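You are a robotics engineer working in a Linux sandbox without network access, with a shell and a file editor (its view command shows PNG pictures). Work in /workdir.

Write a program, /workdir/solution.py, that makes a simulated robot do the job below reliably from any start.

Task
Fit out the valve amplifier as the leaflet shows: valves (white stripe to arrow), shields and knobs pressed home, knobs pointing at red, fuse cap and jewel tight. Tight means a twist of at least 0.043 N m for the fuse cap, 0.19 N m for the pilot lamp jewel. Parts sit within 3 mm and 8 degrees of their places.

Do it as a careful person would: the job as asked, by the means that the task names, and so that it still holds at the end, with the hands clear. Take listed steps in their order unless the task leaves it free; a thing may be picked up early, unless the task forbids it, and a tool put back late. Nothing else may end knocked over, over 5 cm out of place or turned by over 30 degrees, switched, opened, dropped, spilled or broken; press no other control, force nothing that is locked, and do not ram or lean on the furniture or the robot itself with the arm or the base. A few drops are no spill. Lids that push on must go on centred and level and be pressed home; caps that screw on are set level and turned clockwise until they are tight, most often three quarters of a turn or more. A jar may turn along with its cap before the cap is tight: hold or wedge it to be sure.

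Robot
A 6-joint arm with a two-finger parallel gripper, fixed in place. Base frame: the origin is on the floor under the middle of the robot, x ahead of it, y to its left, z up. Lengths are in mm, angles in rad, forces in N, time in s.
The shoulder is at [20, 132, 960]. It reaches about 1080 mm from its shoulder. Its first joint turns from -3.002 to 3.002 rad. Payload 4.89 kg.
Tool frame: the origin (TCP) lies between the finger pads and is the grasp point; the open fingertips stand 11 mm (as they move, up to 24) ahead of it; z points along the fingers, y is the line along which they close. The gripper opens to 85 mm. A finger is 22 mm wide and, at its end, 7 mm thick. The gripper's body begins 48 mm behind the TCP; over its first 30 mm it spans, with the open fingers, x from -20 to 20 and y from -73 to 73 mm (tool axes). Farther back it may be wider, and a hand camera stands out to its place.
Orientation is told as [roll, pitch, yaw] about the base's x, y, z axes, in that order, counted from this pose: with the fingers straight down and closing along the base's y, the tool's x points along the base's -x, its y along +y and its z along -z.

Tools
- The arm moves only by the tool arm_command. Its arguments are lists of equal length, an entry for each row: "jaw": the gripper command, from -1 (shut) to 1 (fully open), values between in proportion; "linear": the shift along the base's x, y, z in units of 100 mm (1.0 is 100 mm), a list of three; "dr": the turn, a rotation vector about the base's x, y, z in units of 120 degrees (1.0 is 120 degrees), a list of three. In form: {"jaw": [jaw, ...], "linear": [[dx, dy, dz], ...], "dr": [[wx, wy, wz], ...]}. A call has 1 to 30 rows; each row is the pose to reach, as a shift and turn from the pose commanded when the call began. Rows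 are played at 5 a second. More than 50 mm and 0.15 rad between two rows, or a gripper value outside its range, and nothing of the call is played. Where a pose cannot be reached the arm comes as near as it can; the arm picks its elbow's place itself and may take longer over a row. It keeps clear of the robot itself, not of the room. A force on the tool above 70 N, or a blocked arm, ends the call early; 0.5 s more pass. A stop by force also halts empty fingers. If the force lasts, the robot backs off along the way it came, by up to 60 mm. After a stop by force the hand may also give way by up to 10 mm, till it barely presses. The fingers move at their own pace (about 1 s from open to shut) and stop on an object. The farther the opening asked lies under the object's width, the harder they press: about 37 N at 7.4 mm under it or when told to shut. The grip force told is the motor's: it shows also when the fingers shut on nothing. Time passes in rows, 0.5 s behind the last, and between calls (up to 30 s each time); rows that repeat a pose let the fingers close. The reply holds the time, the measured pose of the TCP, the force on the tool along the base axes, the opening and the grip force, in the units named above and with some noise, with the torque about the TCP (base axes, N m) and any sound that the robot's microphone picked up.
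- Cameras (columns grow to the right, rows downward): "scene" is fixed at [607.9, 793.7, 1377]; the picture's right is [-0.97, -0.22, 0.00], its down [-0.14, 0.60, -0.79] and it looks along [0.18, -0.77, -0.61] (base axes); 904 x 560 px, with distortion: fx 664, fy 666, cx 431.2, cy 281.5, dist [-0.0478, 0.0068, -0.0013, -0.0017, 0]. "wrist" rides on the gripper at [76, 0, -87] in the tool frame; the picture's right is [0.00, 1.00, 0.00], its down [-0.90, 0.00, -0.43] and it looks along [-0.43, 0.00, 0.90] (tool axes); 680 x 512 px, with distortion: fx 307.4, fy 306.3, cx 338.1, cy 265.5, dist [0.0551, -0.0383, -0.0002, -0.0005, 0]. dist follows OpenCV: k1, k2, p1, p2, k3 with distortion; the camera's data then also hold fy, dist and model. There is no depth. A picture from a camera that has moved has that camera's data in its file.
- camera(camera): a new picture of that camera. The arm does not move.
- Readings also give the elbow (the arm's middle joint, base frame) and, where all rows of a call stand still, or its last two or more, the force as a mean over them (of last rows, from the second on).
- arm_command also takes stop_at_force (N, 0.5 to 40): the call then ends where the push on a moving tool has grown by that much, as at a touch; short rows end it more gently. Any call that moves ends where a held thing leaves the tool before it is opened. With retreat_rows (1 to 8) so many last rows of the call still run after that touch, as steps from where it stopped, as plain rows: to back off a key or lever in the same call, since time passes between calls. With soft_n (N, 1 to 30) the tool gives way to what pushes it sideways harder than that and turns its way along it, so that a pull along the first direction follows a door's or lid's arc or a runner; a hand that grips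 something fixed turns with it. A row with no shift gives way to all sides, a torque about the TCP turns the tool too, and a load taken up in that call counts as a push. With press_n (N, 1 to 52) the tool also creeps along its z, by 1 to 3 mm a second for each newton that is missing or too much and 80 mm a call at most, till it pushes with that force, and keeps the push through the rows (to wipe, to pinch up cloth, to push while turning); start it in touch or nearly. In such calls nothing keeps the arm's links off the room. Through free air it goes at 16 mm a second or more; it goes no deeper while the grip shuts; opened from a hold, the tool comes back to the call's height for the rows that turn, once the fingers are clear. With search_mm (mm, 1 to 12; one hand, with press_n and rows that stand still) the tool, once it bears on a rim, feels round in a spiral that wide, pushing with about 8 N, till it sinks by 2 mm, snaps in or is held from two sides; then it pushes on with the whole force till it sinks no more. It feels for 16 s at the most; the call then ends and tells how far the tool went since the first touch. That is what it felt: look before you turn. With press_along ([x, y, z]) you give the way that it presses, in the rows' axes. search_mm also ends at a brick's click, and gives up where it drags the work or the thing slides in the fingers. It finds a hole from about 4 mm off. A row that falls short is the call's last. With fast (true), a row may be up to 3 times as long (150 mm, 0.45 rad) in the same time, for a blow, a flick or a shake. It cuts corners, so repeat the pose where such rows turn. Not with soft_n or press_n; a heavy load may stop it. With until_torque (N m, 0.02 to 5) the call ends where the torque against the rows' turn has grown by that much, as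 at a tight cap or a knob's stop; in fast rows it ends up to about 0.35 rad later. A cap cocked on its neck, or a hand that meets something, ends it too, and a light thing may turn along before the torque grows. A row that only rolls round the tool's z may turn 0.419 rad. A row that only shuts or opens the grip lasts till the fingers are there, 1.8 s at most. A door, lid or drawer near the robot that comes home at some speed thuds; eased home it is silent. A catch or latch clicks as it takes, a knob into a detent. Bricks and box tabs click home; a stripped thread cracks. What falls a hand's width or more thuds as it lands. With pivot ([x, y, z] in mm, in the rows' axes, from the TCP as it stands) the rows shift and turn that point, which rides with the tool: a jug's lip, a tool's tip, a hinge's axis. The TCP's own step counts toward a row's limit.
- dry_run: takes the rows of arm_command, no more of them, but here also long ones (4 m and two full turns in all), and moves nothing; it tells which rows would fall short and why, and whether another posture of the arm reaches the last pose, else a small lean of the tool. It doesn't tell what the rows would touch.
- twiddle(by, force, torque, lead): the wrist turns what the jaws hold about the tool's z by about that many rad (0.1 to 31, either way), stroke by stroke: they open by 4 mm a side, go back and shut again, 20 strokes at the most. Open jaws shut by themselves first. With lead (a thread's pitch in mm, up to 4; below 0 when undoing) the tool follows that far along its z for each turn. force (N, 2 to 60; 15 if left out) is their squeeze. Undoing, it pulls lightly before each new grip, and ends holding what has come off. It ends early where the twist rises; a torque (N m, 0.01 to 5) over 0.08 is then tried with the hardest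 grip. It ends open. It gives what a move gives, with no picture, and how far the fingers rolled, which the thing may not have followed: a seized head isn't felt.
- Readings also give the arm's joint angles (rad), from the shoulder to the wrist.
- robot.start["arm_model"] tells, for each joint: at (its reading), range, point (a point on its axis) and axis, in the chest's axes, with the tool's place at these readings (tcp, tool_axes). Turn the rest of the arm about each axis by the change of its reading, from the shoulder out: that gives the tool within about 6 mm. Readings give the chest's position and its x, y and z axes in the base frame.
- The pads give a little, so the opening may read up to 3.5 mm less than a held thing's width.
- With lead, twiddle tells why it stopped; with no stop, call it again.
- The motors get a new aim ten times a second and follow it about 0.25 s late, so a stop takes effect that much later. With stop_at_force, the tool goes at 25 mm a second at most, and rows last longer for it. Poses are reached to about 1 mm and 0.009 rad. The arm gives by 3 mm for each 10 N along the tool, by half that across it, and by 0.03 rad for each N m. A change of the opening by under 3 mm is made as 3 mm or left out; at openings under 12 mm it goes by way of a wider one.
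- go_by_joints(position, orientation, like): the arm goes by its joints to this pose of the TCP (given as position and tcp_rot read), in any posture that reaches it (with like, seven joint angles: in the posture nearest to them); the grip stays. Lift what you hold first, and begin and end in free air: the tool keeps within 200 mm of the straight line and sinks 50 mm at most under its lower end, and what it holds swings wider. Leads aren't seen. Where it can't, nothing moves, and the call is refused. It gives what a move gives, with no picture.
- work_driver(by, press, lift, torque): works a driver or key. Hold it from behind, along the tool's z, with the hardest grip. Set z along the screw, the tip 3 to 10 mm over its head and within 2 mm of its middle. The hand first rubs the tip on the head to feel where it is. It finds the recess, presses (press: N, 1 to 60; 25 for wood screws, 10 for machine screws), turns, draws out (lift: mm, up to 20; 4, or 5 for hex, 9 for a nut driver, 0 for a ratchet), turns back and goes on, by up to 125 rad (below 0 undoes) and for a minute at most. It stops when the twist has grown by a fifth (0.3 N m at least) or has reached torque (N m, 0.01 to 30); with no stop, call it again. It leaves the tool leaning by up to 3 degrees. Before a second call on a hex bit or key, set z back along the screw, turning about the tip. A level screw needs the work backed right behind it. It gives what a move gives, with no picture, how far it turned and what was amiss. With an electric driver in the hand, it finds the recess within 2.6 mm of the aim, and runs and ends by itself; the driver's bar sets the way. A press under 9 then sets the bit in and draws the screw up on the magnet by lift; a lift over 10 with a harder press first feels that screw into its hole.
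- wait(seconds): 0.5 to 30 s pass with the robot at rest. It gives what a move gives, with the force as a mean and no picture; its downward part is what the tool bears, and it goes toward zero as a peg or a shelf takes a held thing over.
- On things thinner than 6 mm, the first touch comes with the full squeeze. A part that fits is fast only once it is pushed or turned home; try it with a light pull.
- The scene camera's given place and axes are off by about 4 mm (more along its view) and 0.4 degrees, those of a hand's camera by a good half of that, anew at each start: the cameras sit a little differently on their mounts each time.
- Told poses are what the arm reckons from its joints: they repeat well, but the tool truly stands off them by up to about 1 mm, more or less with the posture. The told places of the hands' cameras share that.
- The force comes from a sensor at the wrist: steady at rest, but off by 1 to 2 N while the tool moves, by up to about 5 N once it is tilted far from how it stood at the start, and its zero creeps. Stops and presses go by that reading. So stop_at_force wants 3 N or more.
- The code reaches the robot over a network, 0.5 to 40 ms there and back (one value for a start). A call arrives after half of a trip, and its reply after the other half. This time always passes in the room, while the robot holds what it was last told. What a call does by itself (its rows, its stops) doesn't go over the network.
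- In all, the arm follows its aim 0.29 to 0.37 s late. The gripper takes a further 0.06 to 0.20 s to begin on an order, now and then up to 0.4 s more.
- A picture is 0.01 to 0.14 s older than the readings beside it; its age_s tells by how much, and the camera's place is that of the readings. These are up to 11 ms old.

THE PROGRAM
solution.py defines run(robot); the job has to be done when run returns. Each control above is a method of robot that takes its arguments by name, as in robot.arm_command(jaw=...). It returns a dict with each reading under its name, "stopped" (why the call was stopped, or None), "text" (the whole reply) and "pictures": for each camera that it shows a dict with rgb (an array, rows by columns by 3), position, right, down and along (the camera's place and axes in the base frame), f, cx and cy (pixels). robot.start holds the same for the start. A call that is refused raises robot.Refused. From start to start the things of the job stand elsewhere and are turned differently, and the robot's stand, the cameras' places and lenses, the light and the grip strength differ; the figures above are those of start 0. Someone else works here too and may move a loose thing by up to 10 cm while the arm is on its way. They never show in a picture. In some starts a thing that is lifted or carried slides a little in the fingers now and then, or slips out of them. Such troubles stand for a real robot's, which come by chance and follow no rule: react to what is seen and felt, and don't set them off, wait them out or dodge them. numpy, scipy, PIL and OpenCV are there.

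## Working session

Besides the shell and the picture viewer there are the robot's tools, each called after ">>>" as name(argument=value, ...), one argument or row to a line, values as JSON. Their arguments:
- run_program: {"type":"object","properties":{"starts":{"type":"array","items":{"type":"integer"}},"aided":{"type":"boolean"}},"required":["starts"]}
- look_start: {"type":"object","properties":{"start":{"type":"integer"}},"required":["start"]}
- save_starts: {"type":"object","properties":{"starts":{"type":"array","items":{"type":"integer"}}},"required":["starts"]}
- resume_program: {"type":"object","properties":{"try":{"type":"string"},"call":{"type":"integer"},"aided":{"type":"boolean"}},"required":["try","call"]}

Start 0 reads:
t: 0.0
position: [463.0, 263.0, 1041.0]
tcp_rot: [0.0, 0.0, 0.0]
force: [0.0, 0.0, 0.0]
torque: [0.0, 0.0, 0.0]
opening: 85.3
gripper_force: 0.1
joint angles: [0.297, -0.038, 0.0, 1.871, 1.833, 1.571, 0.297]
elbow: [42.1, 1.9, 1385.0]
chest position: [0.1, 0.1, 960.0]
chest axes: [[1.0, 0.0, 0.0], [0.0, 1.0, 0.0], [0.0, 0.0, 1.0]]
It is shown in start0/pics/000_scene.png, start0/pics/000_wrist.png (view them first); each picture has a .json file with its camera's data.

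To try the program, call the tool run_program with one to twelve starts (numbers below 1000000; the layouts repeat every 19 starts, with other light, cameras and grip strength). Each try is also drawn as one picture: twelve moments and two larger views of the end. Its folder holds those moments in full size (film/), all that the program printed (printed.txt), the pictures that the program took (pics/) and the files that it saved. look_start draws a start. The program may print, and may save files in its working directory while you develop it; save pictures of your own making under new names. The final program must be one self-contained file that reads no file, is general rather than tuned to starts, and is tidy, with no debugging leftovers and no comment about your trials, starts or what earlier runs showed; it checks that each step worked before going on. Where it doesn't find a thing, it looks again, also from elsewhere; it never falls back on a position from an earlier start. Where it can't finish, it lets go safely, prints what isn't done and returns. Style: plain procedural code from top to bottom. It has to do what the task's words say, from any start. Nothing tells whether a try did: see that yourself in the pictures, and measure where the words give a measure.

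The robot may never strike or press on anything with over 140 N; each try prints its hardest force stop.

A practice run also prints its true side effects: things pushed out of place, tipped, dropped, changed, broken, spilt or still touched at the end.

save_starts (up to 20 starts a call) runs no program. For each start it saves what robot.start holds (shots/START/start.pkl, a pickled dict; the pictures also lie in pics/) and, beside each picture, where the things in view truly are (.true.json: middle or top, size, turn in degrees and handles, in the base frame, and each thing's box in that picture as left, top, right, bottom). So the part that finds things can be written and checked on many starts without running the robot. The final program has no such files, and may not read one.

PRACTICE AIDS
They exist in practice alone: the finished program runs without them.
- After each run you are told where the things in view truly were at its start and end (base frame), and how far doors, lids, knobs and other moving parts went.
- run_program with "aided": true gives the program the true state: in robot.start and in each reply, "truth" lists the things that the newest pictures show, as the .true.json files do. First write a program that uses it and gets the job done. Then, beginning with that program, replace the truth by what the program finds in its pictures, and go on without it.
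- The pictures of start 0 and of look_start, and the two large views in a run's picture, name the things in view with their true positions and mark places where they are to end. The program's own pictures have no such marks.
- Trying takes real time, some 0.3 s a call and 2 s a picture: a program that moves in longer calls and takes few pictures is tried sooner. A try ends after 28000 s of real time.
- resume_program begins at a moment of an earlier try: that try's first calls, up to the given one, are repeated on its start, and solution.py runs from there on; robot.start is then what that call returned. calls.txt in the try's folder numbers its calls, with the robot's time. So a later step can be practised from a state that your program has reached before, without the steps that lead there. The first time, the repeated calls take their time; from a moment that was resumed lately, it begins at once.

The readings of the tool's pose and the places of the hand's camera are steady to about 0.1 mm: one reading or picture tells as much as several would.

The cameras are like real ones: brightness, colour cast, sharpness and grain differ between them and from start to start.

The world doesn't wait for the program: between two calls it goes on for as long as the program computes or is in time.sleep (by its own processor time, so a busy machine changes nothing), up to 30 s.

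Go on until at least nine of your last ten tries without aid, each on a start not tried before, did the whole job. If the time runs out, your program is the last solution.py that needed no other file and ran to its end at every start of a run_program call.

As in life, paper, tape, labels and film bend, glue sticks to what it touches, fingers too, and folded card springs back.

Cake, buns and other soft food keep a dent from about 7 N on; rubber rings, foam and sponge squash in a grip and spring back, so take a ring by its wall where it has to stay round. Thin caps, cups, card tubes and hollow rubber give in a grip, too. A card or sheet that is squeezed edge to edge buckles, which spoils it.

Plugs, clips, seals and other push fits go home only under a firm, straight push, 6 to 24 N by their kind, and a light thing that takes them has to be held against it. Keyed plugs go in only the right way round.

```bash
cd /workdir; ls -laR . | head -50; cat start0/pics/*.json; nproc; free -g; python3 -c "import cv2, scipy, numpy; print(cv2.__version__, scipy.__version__, numpy.__version__)"
```

```text
.:
total 16
drwxr-xr-x  4 agent agent 4096 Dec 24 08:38 .
drwxr-xr-x 22 root  root  4096 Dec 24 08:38 ..
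drwxr-xr-x  2 agent agent 4096 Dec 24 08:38 pics
drwxr-xr-x  3 agent agent 4096 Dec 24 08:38 start0

./pics:
total 8
drwxr-xr-x 2 agent agent 4096 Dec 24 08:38 .
drwxr-xr-x 4 agent agent 4096 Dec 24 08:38 ..

./start0:
total 12
drwxr-xr-x 3 agent agent 4096 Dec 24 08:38 .
drwxr-xr-x 4 agent agent 4096 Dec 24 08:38 ..
drwxr-xr-x 2 agent agent 4096 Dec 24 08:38 pics

./start0/pics:
total 1100
drwxr-xr-x 2 agent agent   4096 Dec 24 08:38 .
drwxr-xr-x 3 agent agent   4096 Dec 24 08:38 ..
-rw-r--r-- 1 agent agent    276 Jan  1  1970 000_scene.json
-rw-r--r-- 1 agent agent 729026 Jan  1  1970 000_scene.png
-rw-r--r-- 1 agent agent    271 Jan  1  1970 000_wrist.json
-rw-r--r-- 1 agent agent 377052 Jan  1  1970 000_wrist.png
{"position": [607.9, 793.7, 1377.0], "right": [-0.975, -0.2221, 0.0], "down": [-0.1363, 0.5982, -0.7897], "along": [0.1754, -0.7699, -0.6135], "f": 664.0, "cx": 431.2, "cy": 281.5, "fy": 666.0, "dist": [-0.0478, 0.0068, -0.0013, -0.0017, 0], "model": "radial", "age_s": 0.101}{"position": [385.6, 261.8, 1127.4], "right": [0.0019, 1.0, -0.001], "down": [0.9024, -0.0013, 0.431], "along": [0.431, -0.0018, -0.9024], "f": 307.4, "cx": 338.1, "cy": 265.5, "fy": 306.3, "dist": [0.0551, -0.0383, -0.0002, -0.0005, 0], "model": "radial", "age_s": 0.11}2
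               total        used        free      shared  buff/cache   available
Mem:               3           0           3           0           0           3
Swap:              0           0           0
4.12.0 1.16.1 2.3.5
```

View /workdir/start0/pics/000_scene.png

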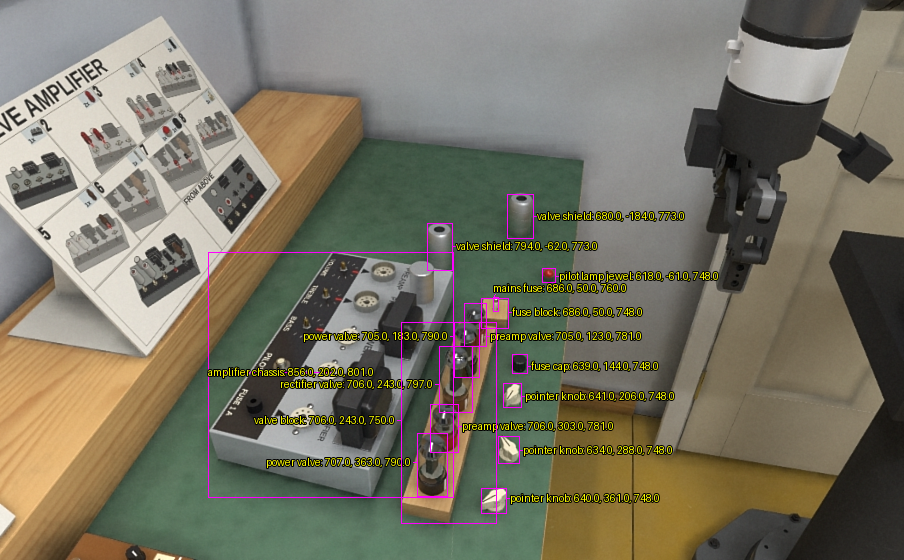

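View /workdir/start0/pics/000_wrist.png

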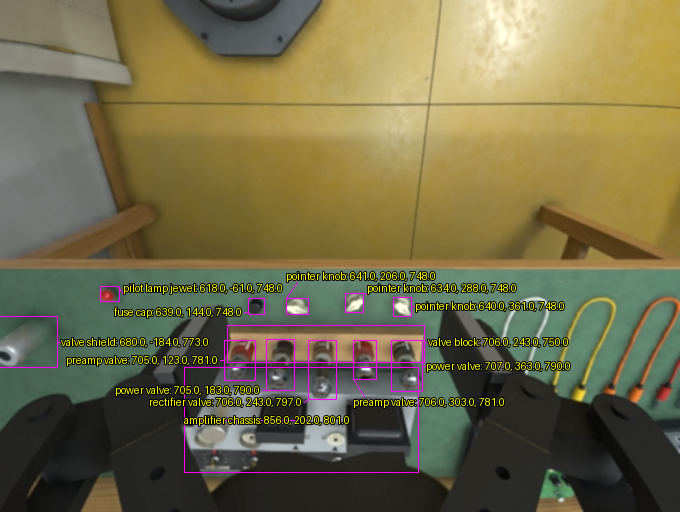

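>>> save_starts(
  starts=[0,1,2,3,4,5,6,7,8,9,10,11,12,13,14,15,16,17,18,19],
)

```text
shots/0: start.pkl, pics/000_scene.true.json, pics/000_wrist.true.json
shots/1: start.pkl, pics/000_scene.true.json, pics/000_wrist.true.json
shots/2: start.pkl, pics/000_scene.true.json, pics/000_wrist.true.json
shots/3: start.pkl, pics/000_scene.true.json, pics/000_wrist.true.json
shots/4: start.pkl, pics/000_scene.true.json, pics/000_wrist.true.json
shots/5: start.pkl, pics/000_scene.true.json, pics/000_wrist.true.json
shots/6: start.pkl, pics/000_scene.true.json, pics/000_wrist.true.json
shots/7: start.pkl, pics/000_scene.true.json, pics/000_wrist.true.json
shots/8: start.pkl, pics/000_scene.true.json, pics/000_wrist.true.json
shots/9: start.pkl, pics/000_scene.true.json, pics/000_wrist.true.json
shots/10: start.pkl, pics/000_scene.true.json, pics/000_wrist.true.json
shots/11: start.pkl, pics/000_scene.true.json, pics/000_wrist.true.json
shots/12: start.pkl, pics/000_scene.true.json, pics/000_wrist.true.json
shots/13: start.pkl, pics/000_scene.true.json, pics/000_wrist.true.json
shots/14: start.pkl, pics/000_scene.true.json, pics/000_wrist.true.json
shots/15: start.pkl, pics/000_scene.true.json, pics/000_wrist.true.json
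shots/16: start.pkl, pics/000_scene.true.json, pics/000_wrist.true.json
shots/17: start.pkl, pics/000_scene.true.json, pics/000_wrist.true.json
shots/18: start.pkl, pics/000_scene.true.json, pics/000_wrist.true.json
shots/19: start.pkl, pics/000_scene.true.json, pics/000_wrist.true.json
```

```bash
cd /workdir; ls -R shots/0 pics; cat shots/0/pics/000_scene.true.json; echo; python3 -c "
import pickle
d=pickle.load(open('shots/0/start.pkl','rb'))
for k,v in d.items():
    if k!='pictures': print(k,v)
for k,v in d['pictures'].items():
    print(k,{a:(b if a!='rgb' else b.shape) for a,b in v.items()})
"; pip list 2>/dev/null
```

```text
pics:

shots/0:
pics
start.pkl

shots/0/pics:
000_scene.json
000_scene.png
000_scene.true.json
000_wrist.json
000_wrist.png
000_wrist.true.json
{"time_s": 0.0, "things": [{"name": "amplifier chassis", "centre": [856.0, 202.0, 801.0], "size": [360.0, 190.0, 122.0], "yaw": 87.0, "tilt": 0, "foot_top_z": [740.0, 862.0], "box": [208, 252, 453, 497]}, {"name": "mains fuse", "centre": [686.0, 50.0, 760.0], "size": [6.0, 6.0, 32.0], "yaw": -84.0, "tilt": 0, "foot_top_z": [744.0, 776.0], "box": [493, 297, 498, 311]}, {"name": "preamp valve", "centre": [706.0, 303.0, 781.0], "size": [32.0, 32.0, 68.0], "yaw": -66.0, "tilt": 0, "foot_top_z": [746.0, 815.0], "box": [430, 404, 458, 452]}, {"name": "preamp valve", "centre": [705.0, 123.0, 781.0], "size": [32.0, 32.0, 68.0], "yaw": -126.0, "tilt": 0, "foot_top_z": [746.0, 815.0], "box": [464, 303, 486, 346]}, {"name": "valve shield", "centre": [794.0, -62.0, 773.0], "size": [40.0, 40.0, 66.0], "yaw": -118.0, "tilt": 0, "foot_top_z": [740.0, 806.0], "box": [427, 223, 452, 270]}, {"name": "valve shield", "centre": [680.0, -184.0, 773.0], "size": [40.0, 40.0, 66.0], "yaw": -76.0, "tilt": 0, "foot_top_z": [740.0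, 806.0], "box": [507, 194, 533, 238]}, {"name": "power valve", "centre": [707.0, 363.0, 790.0], "size": [32.0, 32.0, 86.0], "yaw": -106.0, "tilt": 0, "foot_top_z": [746.0, 833.0], "box": [417, 433, 447, 496]}, {"name": "power valve", "centre": [705.0, 183.0, 790.0], "size": [32.0, 32.0, 86.0], "yaw": -51.0, "tilt": 0, "foot_top_z": [746.0, 833.0], "box": [454, 322, 479, 377]}, {"name": "rectifier valve", "centre": [706.0, 243.0, 797.0], "size": [39.0, 39.0, 102.0], "yaw": -116.0, "tilt": 0, "foot_top_z": [746.0, 848.0], "box": [439, 346, 472, 412]}, {"name": "fuse cap", "centre": [639.0, 144.0, 748.0], "size": [19.0, 19.0, 16.0], "yaw": -155.0, "tilt": 0, "foot_top_z": [740.0, 756.0], "box": [512, 354, 527, 373]}, {"name": "pilot lamp jewel", "centre": [618.0, -61.0, 748.0], "size": [20.0, 19.0, 17.0], "yaw": -74.0, "tilt": 0, "foot_top_z": [740.0, 757.0], "box": [542, 268, 555, 282]}, {"name": "pointer knob", "centre": [640.0, 361.0, 748.0], "size": [21.0, 30.0, 16.0], "yaw": -46.0, "tilt": 0, "foot_top_z": [740.0, 756.0], "box": [481, 488, 506, 513]}, {"name": "pointer knob", "centre": [634.0, 288.0, 748.0], "size": [21.0, 30.0, 16.0], "yaw": -139.0, "tilt": 0, "foot_top_z": [740.0, 756.0], "box": [498, 436, 519, 463]}, {"name": "pointer knob", "centre": [641.0, 206.0, 748.0], "size": [21.0, 30.0, 16.0], "yaw": -16.0, "tilt": 0, "foot_top_z": [740.0, 756.0], "box": [503, 383, 521, 407]}, {"name": "valve block", "centre": [706.0, 243.0, 750.0], "size": [300.0, 52.0, 20.0], "yaw": -91.0, "tilt": 0, "foot_top_z": [740.0, 760.0], "box": [401, 322, 496, 523]}, {"name": "fuse block", "centre": [686.0, 50.0, 748.0], "size": [44.0, 36.0, 16.0], "yaw": -84.0, "tilt": 0, "foot_top_z": [740.0, 756.0], "box": [481, 298, 508, 328]}]}
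stopped None
text t: 0.0
position: [463.0, 263.0, 1041.0]
tcp_rot: [0.0, 0.0, 0.0]
force: [0.0, 0.0, 0.0]
torque: [0.0, 0.0, 0.0]
opening: 85.3
gripper_force: 0.1
joint angles: [0.297, -0.038, 0.0, 1.871, 1.833, 1.571, 0.297]
elbow: [42.1, 1.9, 1385.0]
chest position: [0.1, 0.1, 960.0]
chest axes: [[1.0, 0.0, 0.0], [0.0, 1.0, 0.0], [0.0, 0.0, 1.0]]
t 0.0
position [463.0, 263.0, 1041.0]
tcp_rot [0.0, 0.0, 0.0]
force [0.0, 0.0, 0.0]
torque [0.0, 0.0, 0.0]
opening 85.3
gripper_force 0.1
joint angles [0.297, -0.038, 0.0, 1.871, 1.833, 1.571, 0.297]
elbow [42.1, 1.9, 1385.0]
chest position [0.1, 0.1, 960.0]
chest axes [[1.0, 0.0, 0.0], [0.0, 1.0, 0.0], [0.0, 0.0, 1.0]]
arm_model {'at': [0.29618, -0.0384, 0.0, 1.87152, 1.83277, 1.57097, 0.29636], 'range': [[-2.96706, 2.96706], [-1.65806, 1.95477], [0.0, 0.0], [0.03491, 2.86234], [-1.15192, 4.76475], [-2.96706, 2.96706], [-3.05433, 3.05433]], 'point': [[60.0, 0.0, 0.0], [19.7, 132.0, 0.0], [19.7, 132.0, 0.0], [42.4, 1.9, 424.7], [404.5, 112.4, 323.0], [367.4, 233.9, 323.0], [463.1, 263.0, 223.0]], 'axis': [[0.0, 0.0, 1.0], [-0.2918, 0.9565, 0.0], [0.0, 0.0, 0.0], [-0.2918, 0.9565, 0.0], [0.2918, -0.9565, 0.0], [-0.9565, -0.2918, 0.0003], [-0.0002, -0.0003, -1.0]], 'slides': [False, False, False, False, False, False, False], 'tcp': [463.0, 263.0, 81.0], 'tool_axes': [[-1.0, 0.0002, 0.0002], [0.0002, 1.0, -0.0003], [-0.0002, -0.0003, -1.0]]}
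scene {'position': array([ 607.9,  793.7, 1377. ]), 'right': array([-0.975 , -0.2221,  0.    ]), 'down': array([-0.1363,  0.5982, -0.7897]), 'along': array([ 0.1754, -0.7699, -0.6135]), 'f': 664.0, 'cx': 431.2, 'cy': 281.5, 'fy': 666.0, 'dist': array([-0.0478,  0.0068, -0.0013, -0.0017,  0.    ]), 'model': 'radial', 'age_s': 0.101, 'rgb': (560, 904, 3)}
wrist {'position': array([ 385.6,  261.8, 1127.4]), 'right': array([ 0.0019,  1.    , -0.001 ]), 'down': array([ 0.9024, -0.0013,  0.431 ]), 'along': array([ 0.431 , -0.0018, -0.9024]), 'f': 307.4, 'cx': 338.1, 'cy': 265.5, 'fy': 306.3, 'dist': array([ 0.0551, -0.0383, -0.0002, -0.0005,  0.    ]), 'model': 'radial', 'age_s': 0.11, 'rgb': (512, 680, 3)}
```

```bash
cd /workdir; mkdir -p v; python3 -c "
import pickle,json,numpy as np,cv2
for g in range(5):
    ims=[]
    for s in range(g*4,g*4+4):
        d=pickle.load(open(f'shots/{s}/start.pkl','rb'))
        im=d['pictures']['scene']['rgb'][:,:,::-1].copy()
        im=cv2.resize(im,(904,560))
        cv2.putText(im,str(s),(10,30),0,1,(0,0,255),2)
        ims.append(im)
    cv2.imwrite(f'v/g{g}.png',np.vstack([np.hstack(ims[:2]),np.hstack(ims[2:])]))
for s in range(20):
    d=pickle.load(open(f'shots/{s}/start.pkl','rb'))
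    t=json.load(open(f'shots/{s}/pics/000_scene.true.json'))['things']
    p=d['pictures']
    print(s,d['position'],d['chest position'],p['scene']['position'],p['scene']['f'],p['scene']['rgb'].shape,p['wrist']['f'],p['wrist']['rgb'].shape,len(t))
    print('   ',' | '.join(f\"{''.join(w[:3] for w in x['name'].split())} {x['centre'][0]:.0f},{x['centre'][1]:.0f} y{x['yaw']:.0f}\" for x in t), t[0]['foot_top_z'], t[0]['size'])
"
```

```text
0 [463.0, 263.0, 1041.0] [0.1, 0.1, 960.0] [ 607.9  793.7 1377. ] 664.0 (560, 904, 3) 307.4 (512, 680, 3) 16
    ampcha 856,202 y87 | maifus 686,50 y-84 | preval 706,303 y-66 | preval 705,123 y-126 | valshi 794,-62 y-118 | valshi 680,-184 y-76 | powval 707,363 y-106 | powval 705,183 y-51 | recval 706,243 y-116 | fuscap 639,144 y-155 | pillamjew 618,-61 y-74 | poikno 640,361 y-46 | poikno 634,288 y-139 | poikno 641,206 y-16 | valblo 706,243 y-91 | fusblo 686,50 y-84 [740.0, 862.0] [360.0, 190.0, 122.0]
1 [272.6, 363.4, 1079.3] [-0.1, 0.1, 960.1] [ 304.4  700.3 1625.7] 718.5 (560, 904, 3) 307.4 (512, 680, 3) 14
    ampcha 950,146 y-95 | maifus 679,206 y-71 | preval 785,322 y-63 | preval 792,142 y-123 | valshi 772,67 y38 | valshi 781,-57 y89 | powval 817,496 y130 | powval 790,202 y-48 | recval 788,262 y-113 | fuscap 682,121 y-175 | pillamjew 675,-17 y-2 | poikno 701,436 y-48 | poikno 678,355 y-105 | poikno 684,276 y-21 [740.0, 862.0] [360.0, 190.0, 122.0]
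2 [535.0, 70.7, 1067.5] [0.0, -0.0, 960.0] [ 502.8  688.3 1446.5] 650.8 (560, 904, 3) 307.4 (512, 680, 3) 16
    ampcha 902,35 y-85 | maifus 619,42 y-93 | preval 703,168 y-64 | preval 706,-12 y-124 | valshi 751,-160 y-80 | valshi 800,-226 y25 | powval 742,331 y23 | powval 705,48 y-49 | recval 704,108 y-114 | fuscap 636,-102 y26 | pillamjew 748,-78 y-103 | poikno 632,298 y147 | poikno 625,175 y-144 | poikno 622,119 y-2 | fusblo 619,42 y-93 | valblo 704,108 y-89 [740.0, 862.0] [360.0, 190.0, 122.0]
3 [417.5, -273.4, 1114.8] [0.1, -0.1, 959.9] [1028.5  316.5 1354.1] 624.0 (560, 904, 3) 307.4 (512, 680, 3) 16
    ampcha 752,-363 y-135 | maifus 539,-194 y-143 | preval 772,-175 y-76 | preval 592,-310 y-167 | valshi 498,-324 y-157 | valshi 550,-583 y171 | powval 821,-70 y-38 | powval 632,-265 y-92 | recval 671,-220 y-157 | fuscap 476,-400 y-126 | pillamjew 416,-347 y-14 | poikno 681,-56 y120 | poikno 641,-110 y-165 | poikno 582,-142 y-87 | fusblo 539,-194 y-143 | valblo 671,-220 y-132 [740.0, 862.0] [360.0, 190.0, 122.0]
4 [306.7, 393.6, 1054.7] [-0.1, -0.1, 960.1] [ 211.3  758.5 1432.4] 692.3 (560, 904, 3) 307.4 (512, 680, 3) 15
    ampcha 811,227 y-87 | maifus 588,245 y-90 | preval 662,380 y-65 | preval 662,200 y-125 | valshi 647,114 y-95 | valshi 783,-86 y-99 | powval 662,440 y-105 | powval 662,260 y-50 | recval 662,320 y-115 | fuscap 609,65 y-89 | pillamjew 716,-18 y80 | poikno 651,506 y126 | poikno 585,349 y-116 | poikno 605,298 y10 | fusblo 588,245 y-90 [740.0, 862.0] [360.0, 190.0, 122.0]
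5 [540.4, -253.8, 1056.4] [-0.1, 0.0, 960.1] [ 612.4  389.2 1589.4] 618.0 (560, 904, 3) 307.4 (512, 680, 3) 16
    ampcha 843,-137 y81 | maifus 600,-222 y-85 | preval 662,30 y-65 | preval 662,-150 y-125 | valshi 676,-270 y-61 | valshi 685,-379 y81 | powval 823,145 y-173 | powval 662,-90 y-50 | recval 662,-30 y-115 | fuscap 617,-288 y-70 | pillamjew 592,-359 y111 | poikno 688,173 y-4 | poikno 593,69 y49 | poikno 589,-94 y5 | fusblo 600,-222 y-85 | valblo 662,-30 y-90 [740.0, 862.0] [360.0, 190.0, 122.0]
6 [260.4, 420.8, 1083.8] [0.1, 0.1, 960.0] [ 581.1  961.5 1550.4] 664.3 (560, 904, 3) 307.4 (512, 680, 3) 14
    ampcha 927,247 y-88 | maifus 624,211 y-88 | preval 712,380 y-65 | preval 712,200 y-125 | valshi 661,84 y115 | valshi 735,99 y-177 | powval 783,304 y-151 | powval 712,260 y-50 | recval 712,320 y-115 | fuscap 618,21 y-16 | pillamjew 684,139 y-113 | poikno 783,542 y44 | poikno 652,468 y21 | poikno 639,392 y-36 [740.0, 862.0] [360.0, 190.0, 122.0]
7 [461.5, 250.2, 1084.4] [-0.0, -0.1, 959.9] [ 521.8  807.5 1556.2] 620.0 (560, 904, 3) 307.4 (512, 680, 3) 15
    ampcha 918,264 y95 | maifus 696,181 y-83 | preval 762,330 y-65 | preval 762,150 y-125 | valshi 759,50 y117 | valshi 915,-33 y89 | powval 669,475 y5 | powval 762,210 y-50 | recval 762,270 y-115 | fuscap 710,119 y-86 | pillamjew 706,-37 y55 | poikno 767,465 y132 | poikno 674,376 y-147 | poikno 678,323 y-2 | fusblo 696,181 y-83 [740.0, 862.0] [360.0, 190.0, 122.0]
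8 [143.9, -490.0, 1013.1] [-0.1, -0.1, 960.1] [1004.6  129.2 1422. ] 662.1 (560, 904, 3) 307.4 (512, 680, 3) 14
    ampcha 692,-544 y-144 | maifus 491,-353 y-139 | preval 631,-305 y-110 | preval 441,-536 y-8 | valshi 397,-465 y-129 | valshi 334,-582 y68 | powval 716,-174 y60 | powval 546,-390 y-95 | recval 588,-348 y-160 | fuscap 435,-386 y72 | pillamjew 365,-427 y134 | poikno 637,-205 y-121 | poikno 567,-233 y66 | poikno 518,-278 y-67 [740.0, 862.0] [360.0, 190.0, 122.0]
9 [383.7, 231.9, 1084.9] [-0.1, 0.1, 960.0] [ 404.2  778.1 1340.5] 667.8 (560, 904, 3) 307.4 (512, 680, 3) 14
    ampcha 897,35 y81 | maifus 620,49 y-93 | preval 717,195 y-70 | preval 702,16 y-130 | valshi 661,-116 y-114 | valshi 680,-188 y-52 | powval 778,304 y-30 | powval 707,75 y-55 | recval 712,135 y-120 | fuscap 610,-34 y85 | pillamjew 725,-130 y-78 | poikno 735,381 y-93 | poikno 621,196 y107 | poikno 638,128 y-101 [740.0, 862.0] [360.0, 190.0, 122.0]
10 [421.3, 171.0, 1055.9] [-0.2, 0.2, 959.9] [ 655.8  876.2 1527.5] 630.3 (560, 904, 3) 307.4 (512, 680, 3) 15
    ampcha 985,148 y90 | maifus 697,188 y-97 | preval 889,373 y-157 | preval 762,150 y-125 | valshi 766,70 y-96 | valshi 832,-32 y-128 | powval 752,459 y54 | powval 762,210 y-50 | recval 847,269 y59 | fuscap 834,29 y-52 | pillamjew 754,12 y-108 | poikno 784,534 y-170 | poikno 689,330 y-158 | poikno 688,266 y-32 | fusblo 697,188 y-97 [740.0, 862.0] [360.0, 190.0, 122.0]
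11 [500.6, -112.7, 1018.2] [0.2, -0.1, 959.9] [ 589.2 -317.9 1637.6] 674.5 (560, 904, 3) 307.4 (512, 680, 3) 15
    ampcha 931,341 y87 | maifus 642,195 y-97 | preval 771,236 y-6 | preval 739,71 y178 | valshi 818,108 y62 | valshi 805,8 y-162 | powval 620,386 y88 | powval 712,210 y-50 | recval 712,270 y-115 | fuscap 720,-14 y-128 | pillamjew 671,-8 y-83 | poikno 783,376 y104 | poikno 645,443 y56 | poikno 627,307 y-32 | fusblo 642,195 y-97 [740.0, 862.0] [360.0, 190.0, 122.0]
12 [295.4, 401.8, 1056.0] [-0.1, 0.1, 960.0] [ 218.3 -238.1 1507.6] 651.8 (560, 904, 3) 307.4 (512, 680, 3) 16
    ampcha 794,271 y87 | maifus 522,211 y-90 | preval 615,406 y-67 | preval 663,203 y-99 | valshi 658,19 y-91 | valshi 547,-9 y-167 | powval 619,554 y171 | powval 611,286 y-52 | recval 671,343 y-26 | fuscap 528,152 y-58 | pillamjew 583,119 y158 | poikno 560,539 y-44 | poikno 531,390 y-118 | poikno 547,297 y-32 | fusblo 522,211 y-90 | valblo 613,346 y-92 [740.0, 862.0] [360.0, 190.0, 122.0]
13 [246.6, 380.7, 1075.7] [-0.3, 0.1, 960.0] [ 305.3  757.7 1591.6] 713.8 (560, 904, 3) 307.4 (512, 680, 3) 14
    ampcha 923,206 y-95 | maifus 693,239 y-93 | preval 762,380 y-65 | preval 762,200 y-125 | valshi 736,99 y-10 | valshi 839,-124 y92 | powval 863,502 y162 | powval 762,260 y-50 | recval 762,320 y-115 | fuscap 705,148 y-100 | pillamjew 772,-4 y-49 | poikno 766,546 y-3 | poikno 690,444 y26 | poikno 671,339 y-30 [740.0, 862.0] [360.0, 190.0, 122.0]
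14 [559.6, -35.8, 1051.5] [0.1, -0.0, 960.0] [ 583.7  922.5 1523.6] 641.4 (560, 904, 3) 307.4 (512, 680, 3) 15
    ampcha 878,291 y94 | maifus 570,263 y-92 | preval 688,379 y-76 | preval 654,202 y-136 | valshi 738,46 y-54 | valshi 658,12 y-84 | powval 764,546 y-127 | powval 665,261 y-61 | recval 677,320 y-126 | fuscap 575,179 y-68 | pillamjew 572,105 y-68 | poikno 650,553 y-109 | poikno 574,464 y151 | poikno 582,359 y141 | fusblo 570,263 y-92 [740.0, 862.0] [360.0, 190.0, 122.0]
15 [602.5, -138.0, 1011.8] [0.1, -0.0, 960.1] [ 277.2 1101.  1643. ] 750.5 (560, 904, 3) 307.4 (512, 680, 3) 14
    ampcha 808,172 y-84 | maifus 539,250 y-102 | preval 678,417 y-130 | preval 612,200 y-125 | valshi 654,75 y-64 | valshi 639,-27 y-37 | powval 749,435 y-139 | powval 612,260 y-50 | recval 612,320 y-115 | fuscap 538,180 y8 | pillamjew 586,127 y154 | poikno 587,512 y159 | poikno 546,461 y-152 | poikno 528,382 y-24 [740.0, 862.0] [360.0, 190.0, 122.0]
16 [405.5, 427.6, 1115.1] [0.1, -0.3, 960.0] [ 700.6  978.1 1418.8] 651.4 (560, 904, 3) 307.4 (512, 680, 3) 14
    ampcha 937,299 y-86 | maifus 676,188 y-90 | preval 762,330 y-65 | preval 762,150 y-125 | valshi 861,46 y6 | valshi 840,-43 y-18 | powval 785,482 y-169 | powval 762,210 y-50 | recval 762,270 y-115 | fuscap 801,36 y48 | pillamjew 696,-7 y150 | poikno 679,388 y-17 | poikno 683,311 y-128 | poikno 680,248 y-108 [740.0, 862.0] [360.0, 190.0, 122.0]
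17 [514.7, 20.3, 1117.7] [-0.2, 0.0, 960.0] [ 437.3  845.2 1476.9] 606.1 (560, 904, 3) 307.4 (512, 680, 3) 15
    ampcha 831,330 y92 | maifus 524,249 y-78 | preval 614,411 y-55 | preval 643,233 y-115 | valshi 627,88 y-17 | valshi 580,12 y-171 | powval 687,480 y104 | powval 633,292 y-40 | recval 623,351 y-105 | fuscap 614,168 y-14 | pillamjew 549,79 y16 | poikno 625,560 y151 | poikno 525,396 y-134 | poikno 505,328 y69 | fusblo 524,249 y-78 [740.0, 862.0] [360.0, 190.0, 122.0]
18 [525.1, 196.4, 1107.7] [-0.0, 0.0, 960.1] [ 350.1  736.  1345. ] 717.2 (560, 904, 3) 307.4 (512, 680, 3) 16
    ampcha 888,7 y-90 | maifus 622,62 y-83 | preval 706,183 y-65 | preval 706,3 y-125 | valshi 705,-79 y-85 | valshi 779,-219 y18 | powval 841,357 y-19 | powval 706,63 y-50 | recval 706,123 y-115 | fuscap 615,-59 y-76 | pillamjew 662,-147 y163 | poikno 764,298 y28 | poikno 623,246 y-118 | poikno 634,148 y-15 | fusblo 622,62 y-83 | valblo 706,123 y-90 [740.0, 862.0] [360.0, 190.0, 122.0]
19 [449.0, -128.2, 1096.5] [-0.1, 0.2, 960.1] [ 216.1  621.1 1337.6] 661.1 (560, 904, 3) 307.4 (512, 680, 3) 14
    ampcha 856,202 y87 | maifus 686,50 y-84 | preval 706,303 y-66 | preval 705,123 y-126 | valshi 794,-62 y-118 | valshi 680,-184 y-76 | powval 707,363 y-106 | powval 705,183 y-51 | recval 706,243 y-116 | fuscap 639,144 y-155 | pillamjew 618,-61 y-74 | poikno 640,361 y-46 | poikno 634,288 y-139 | poikno 641,206 y-16 [740.0, 862.0] [360.0, 190.0, 122.0]
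```

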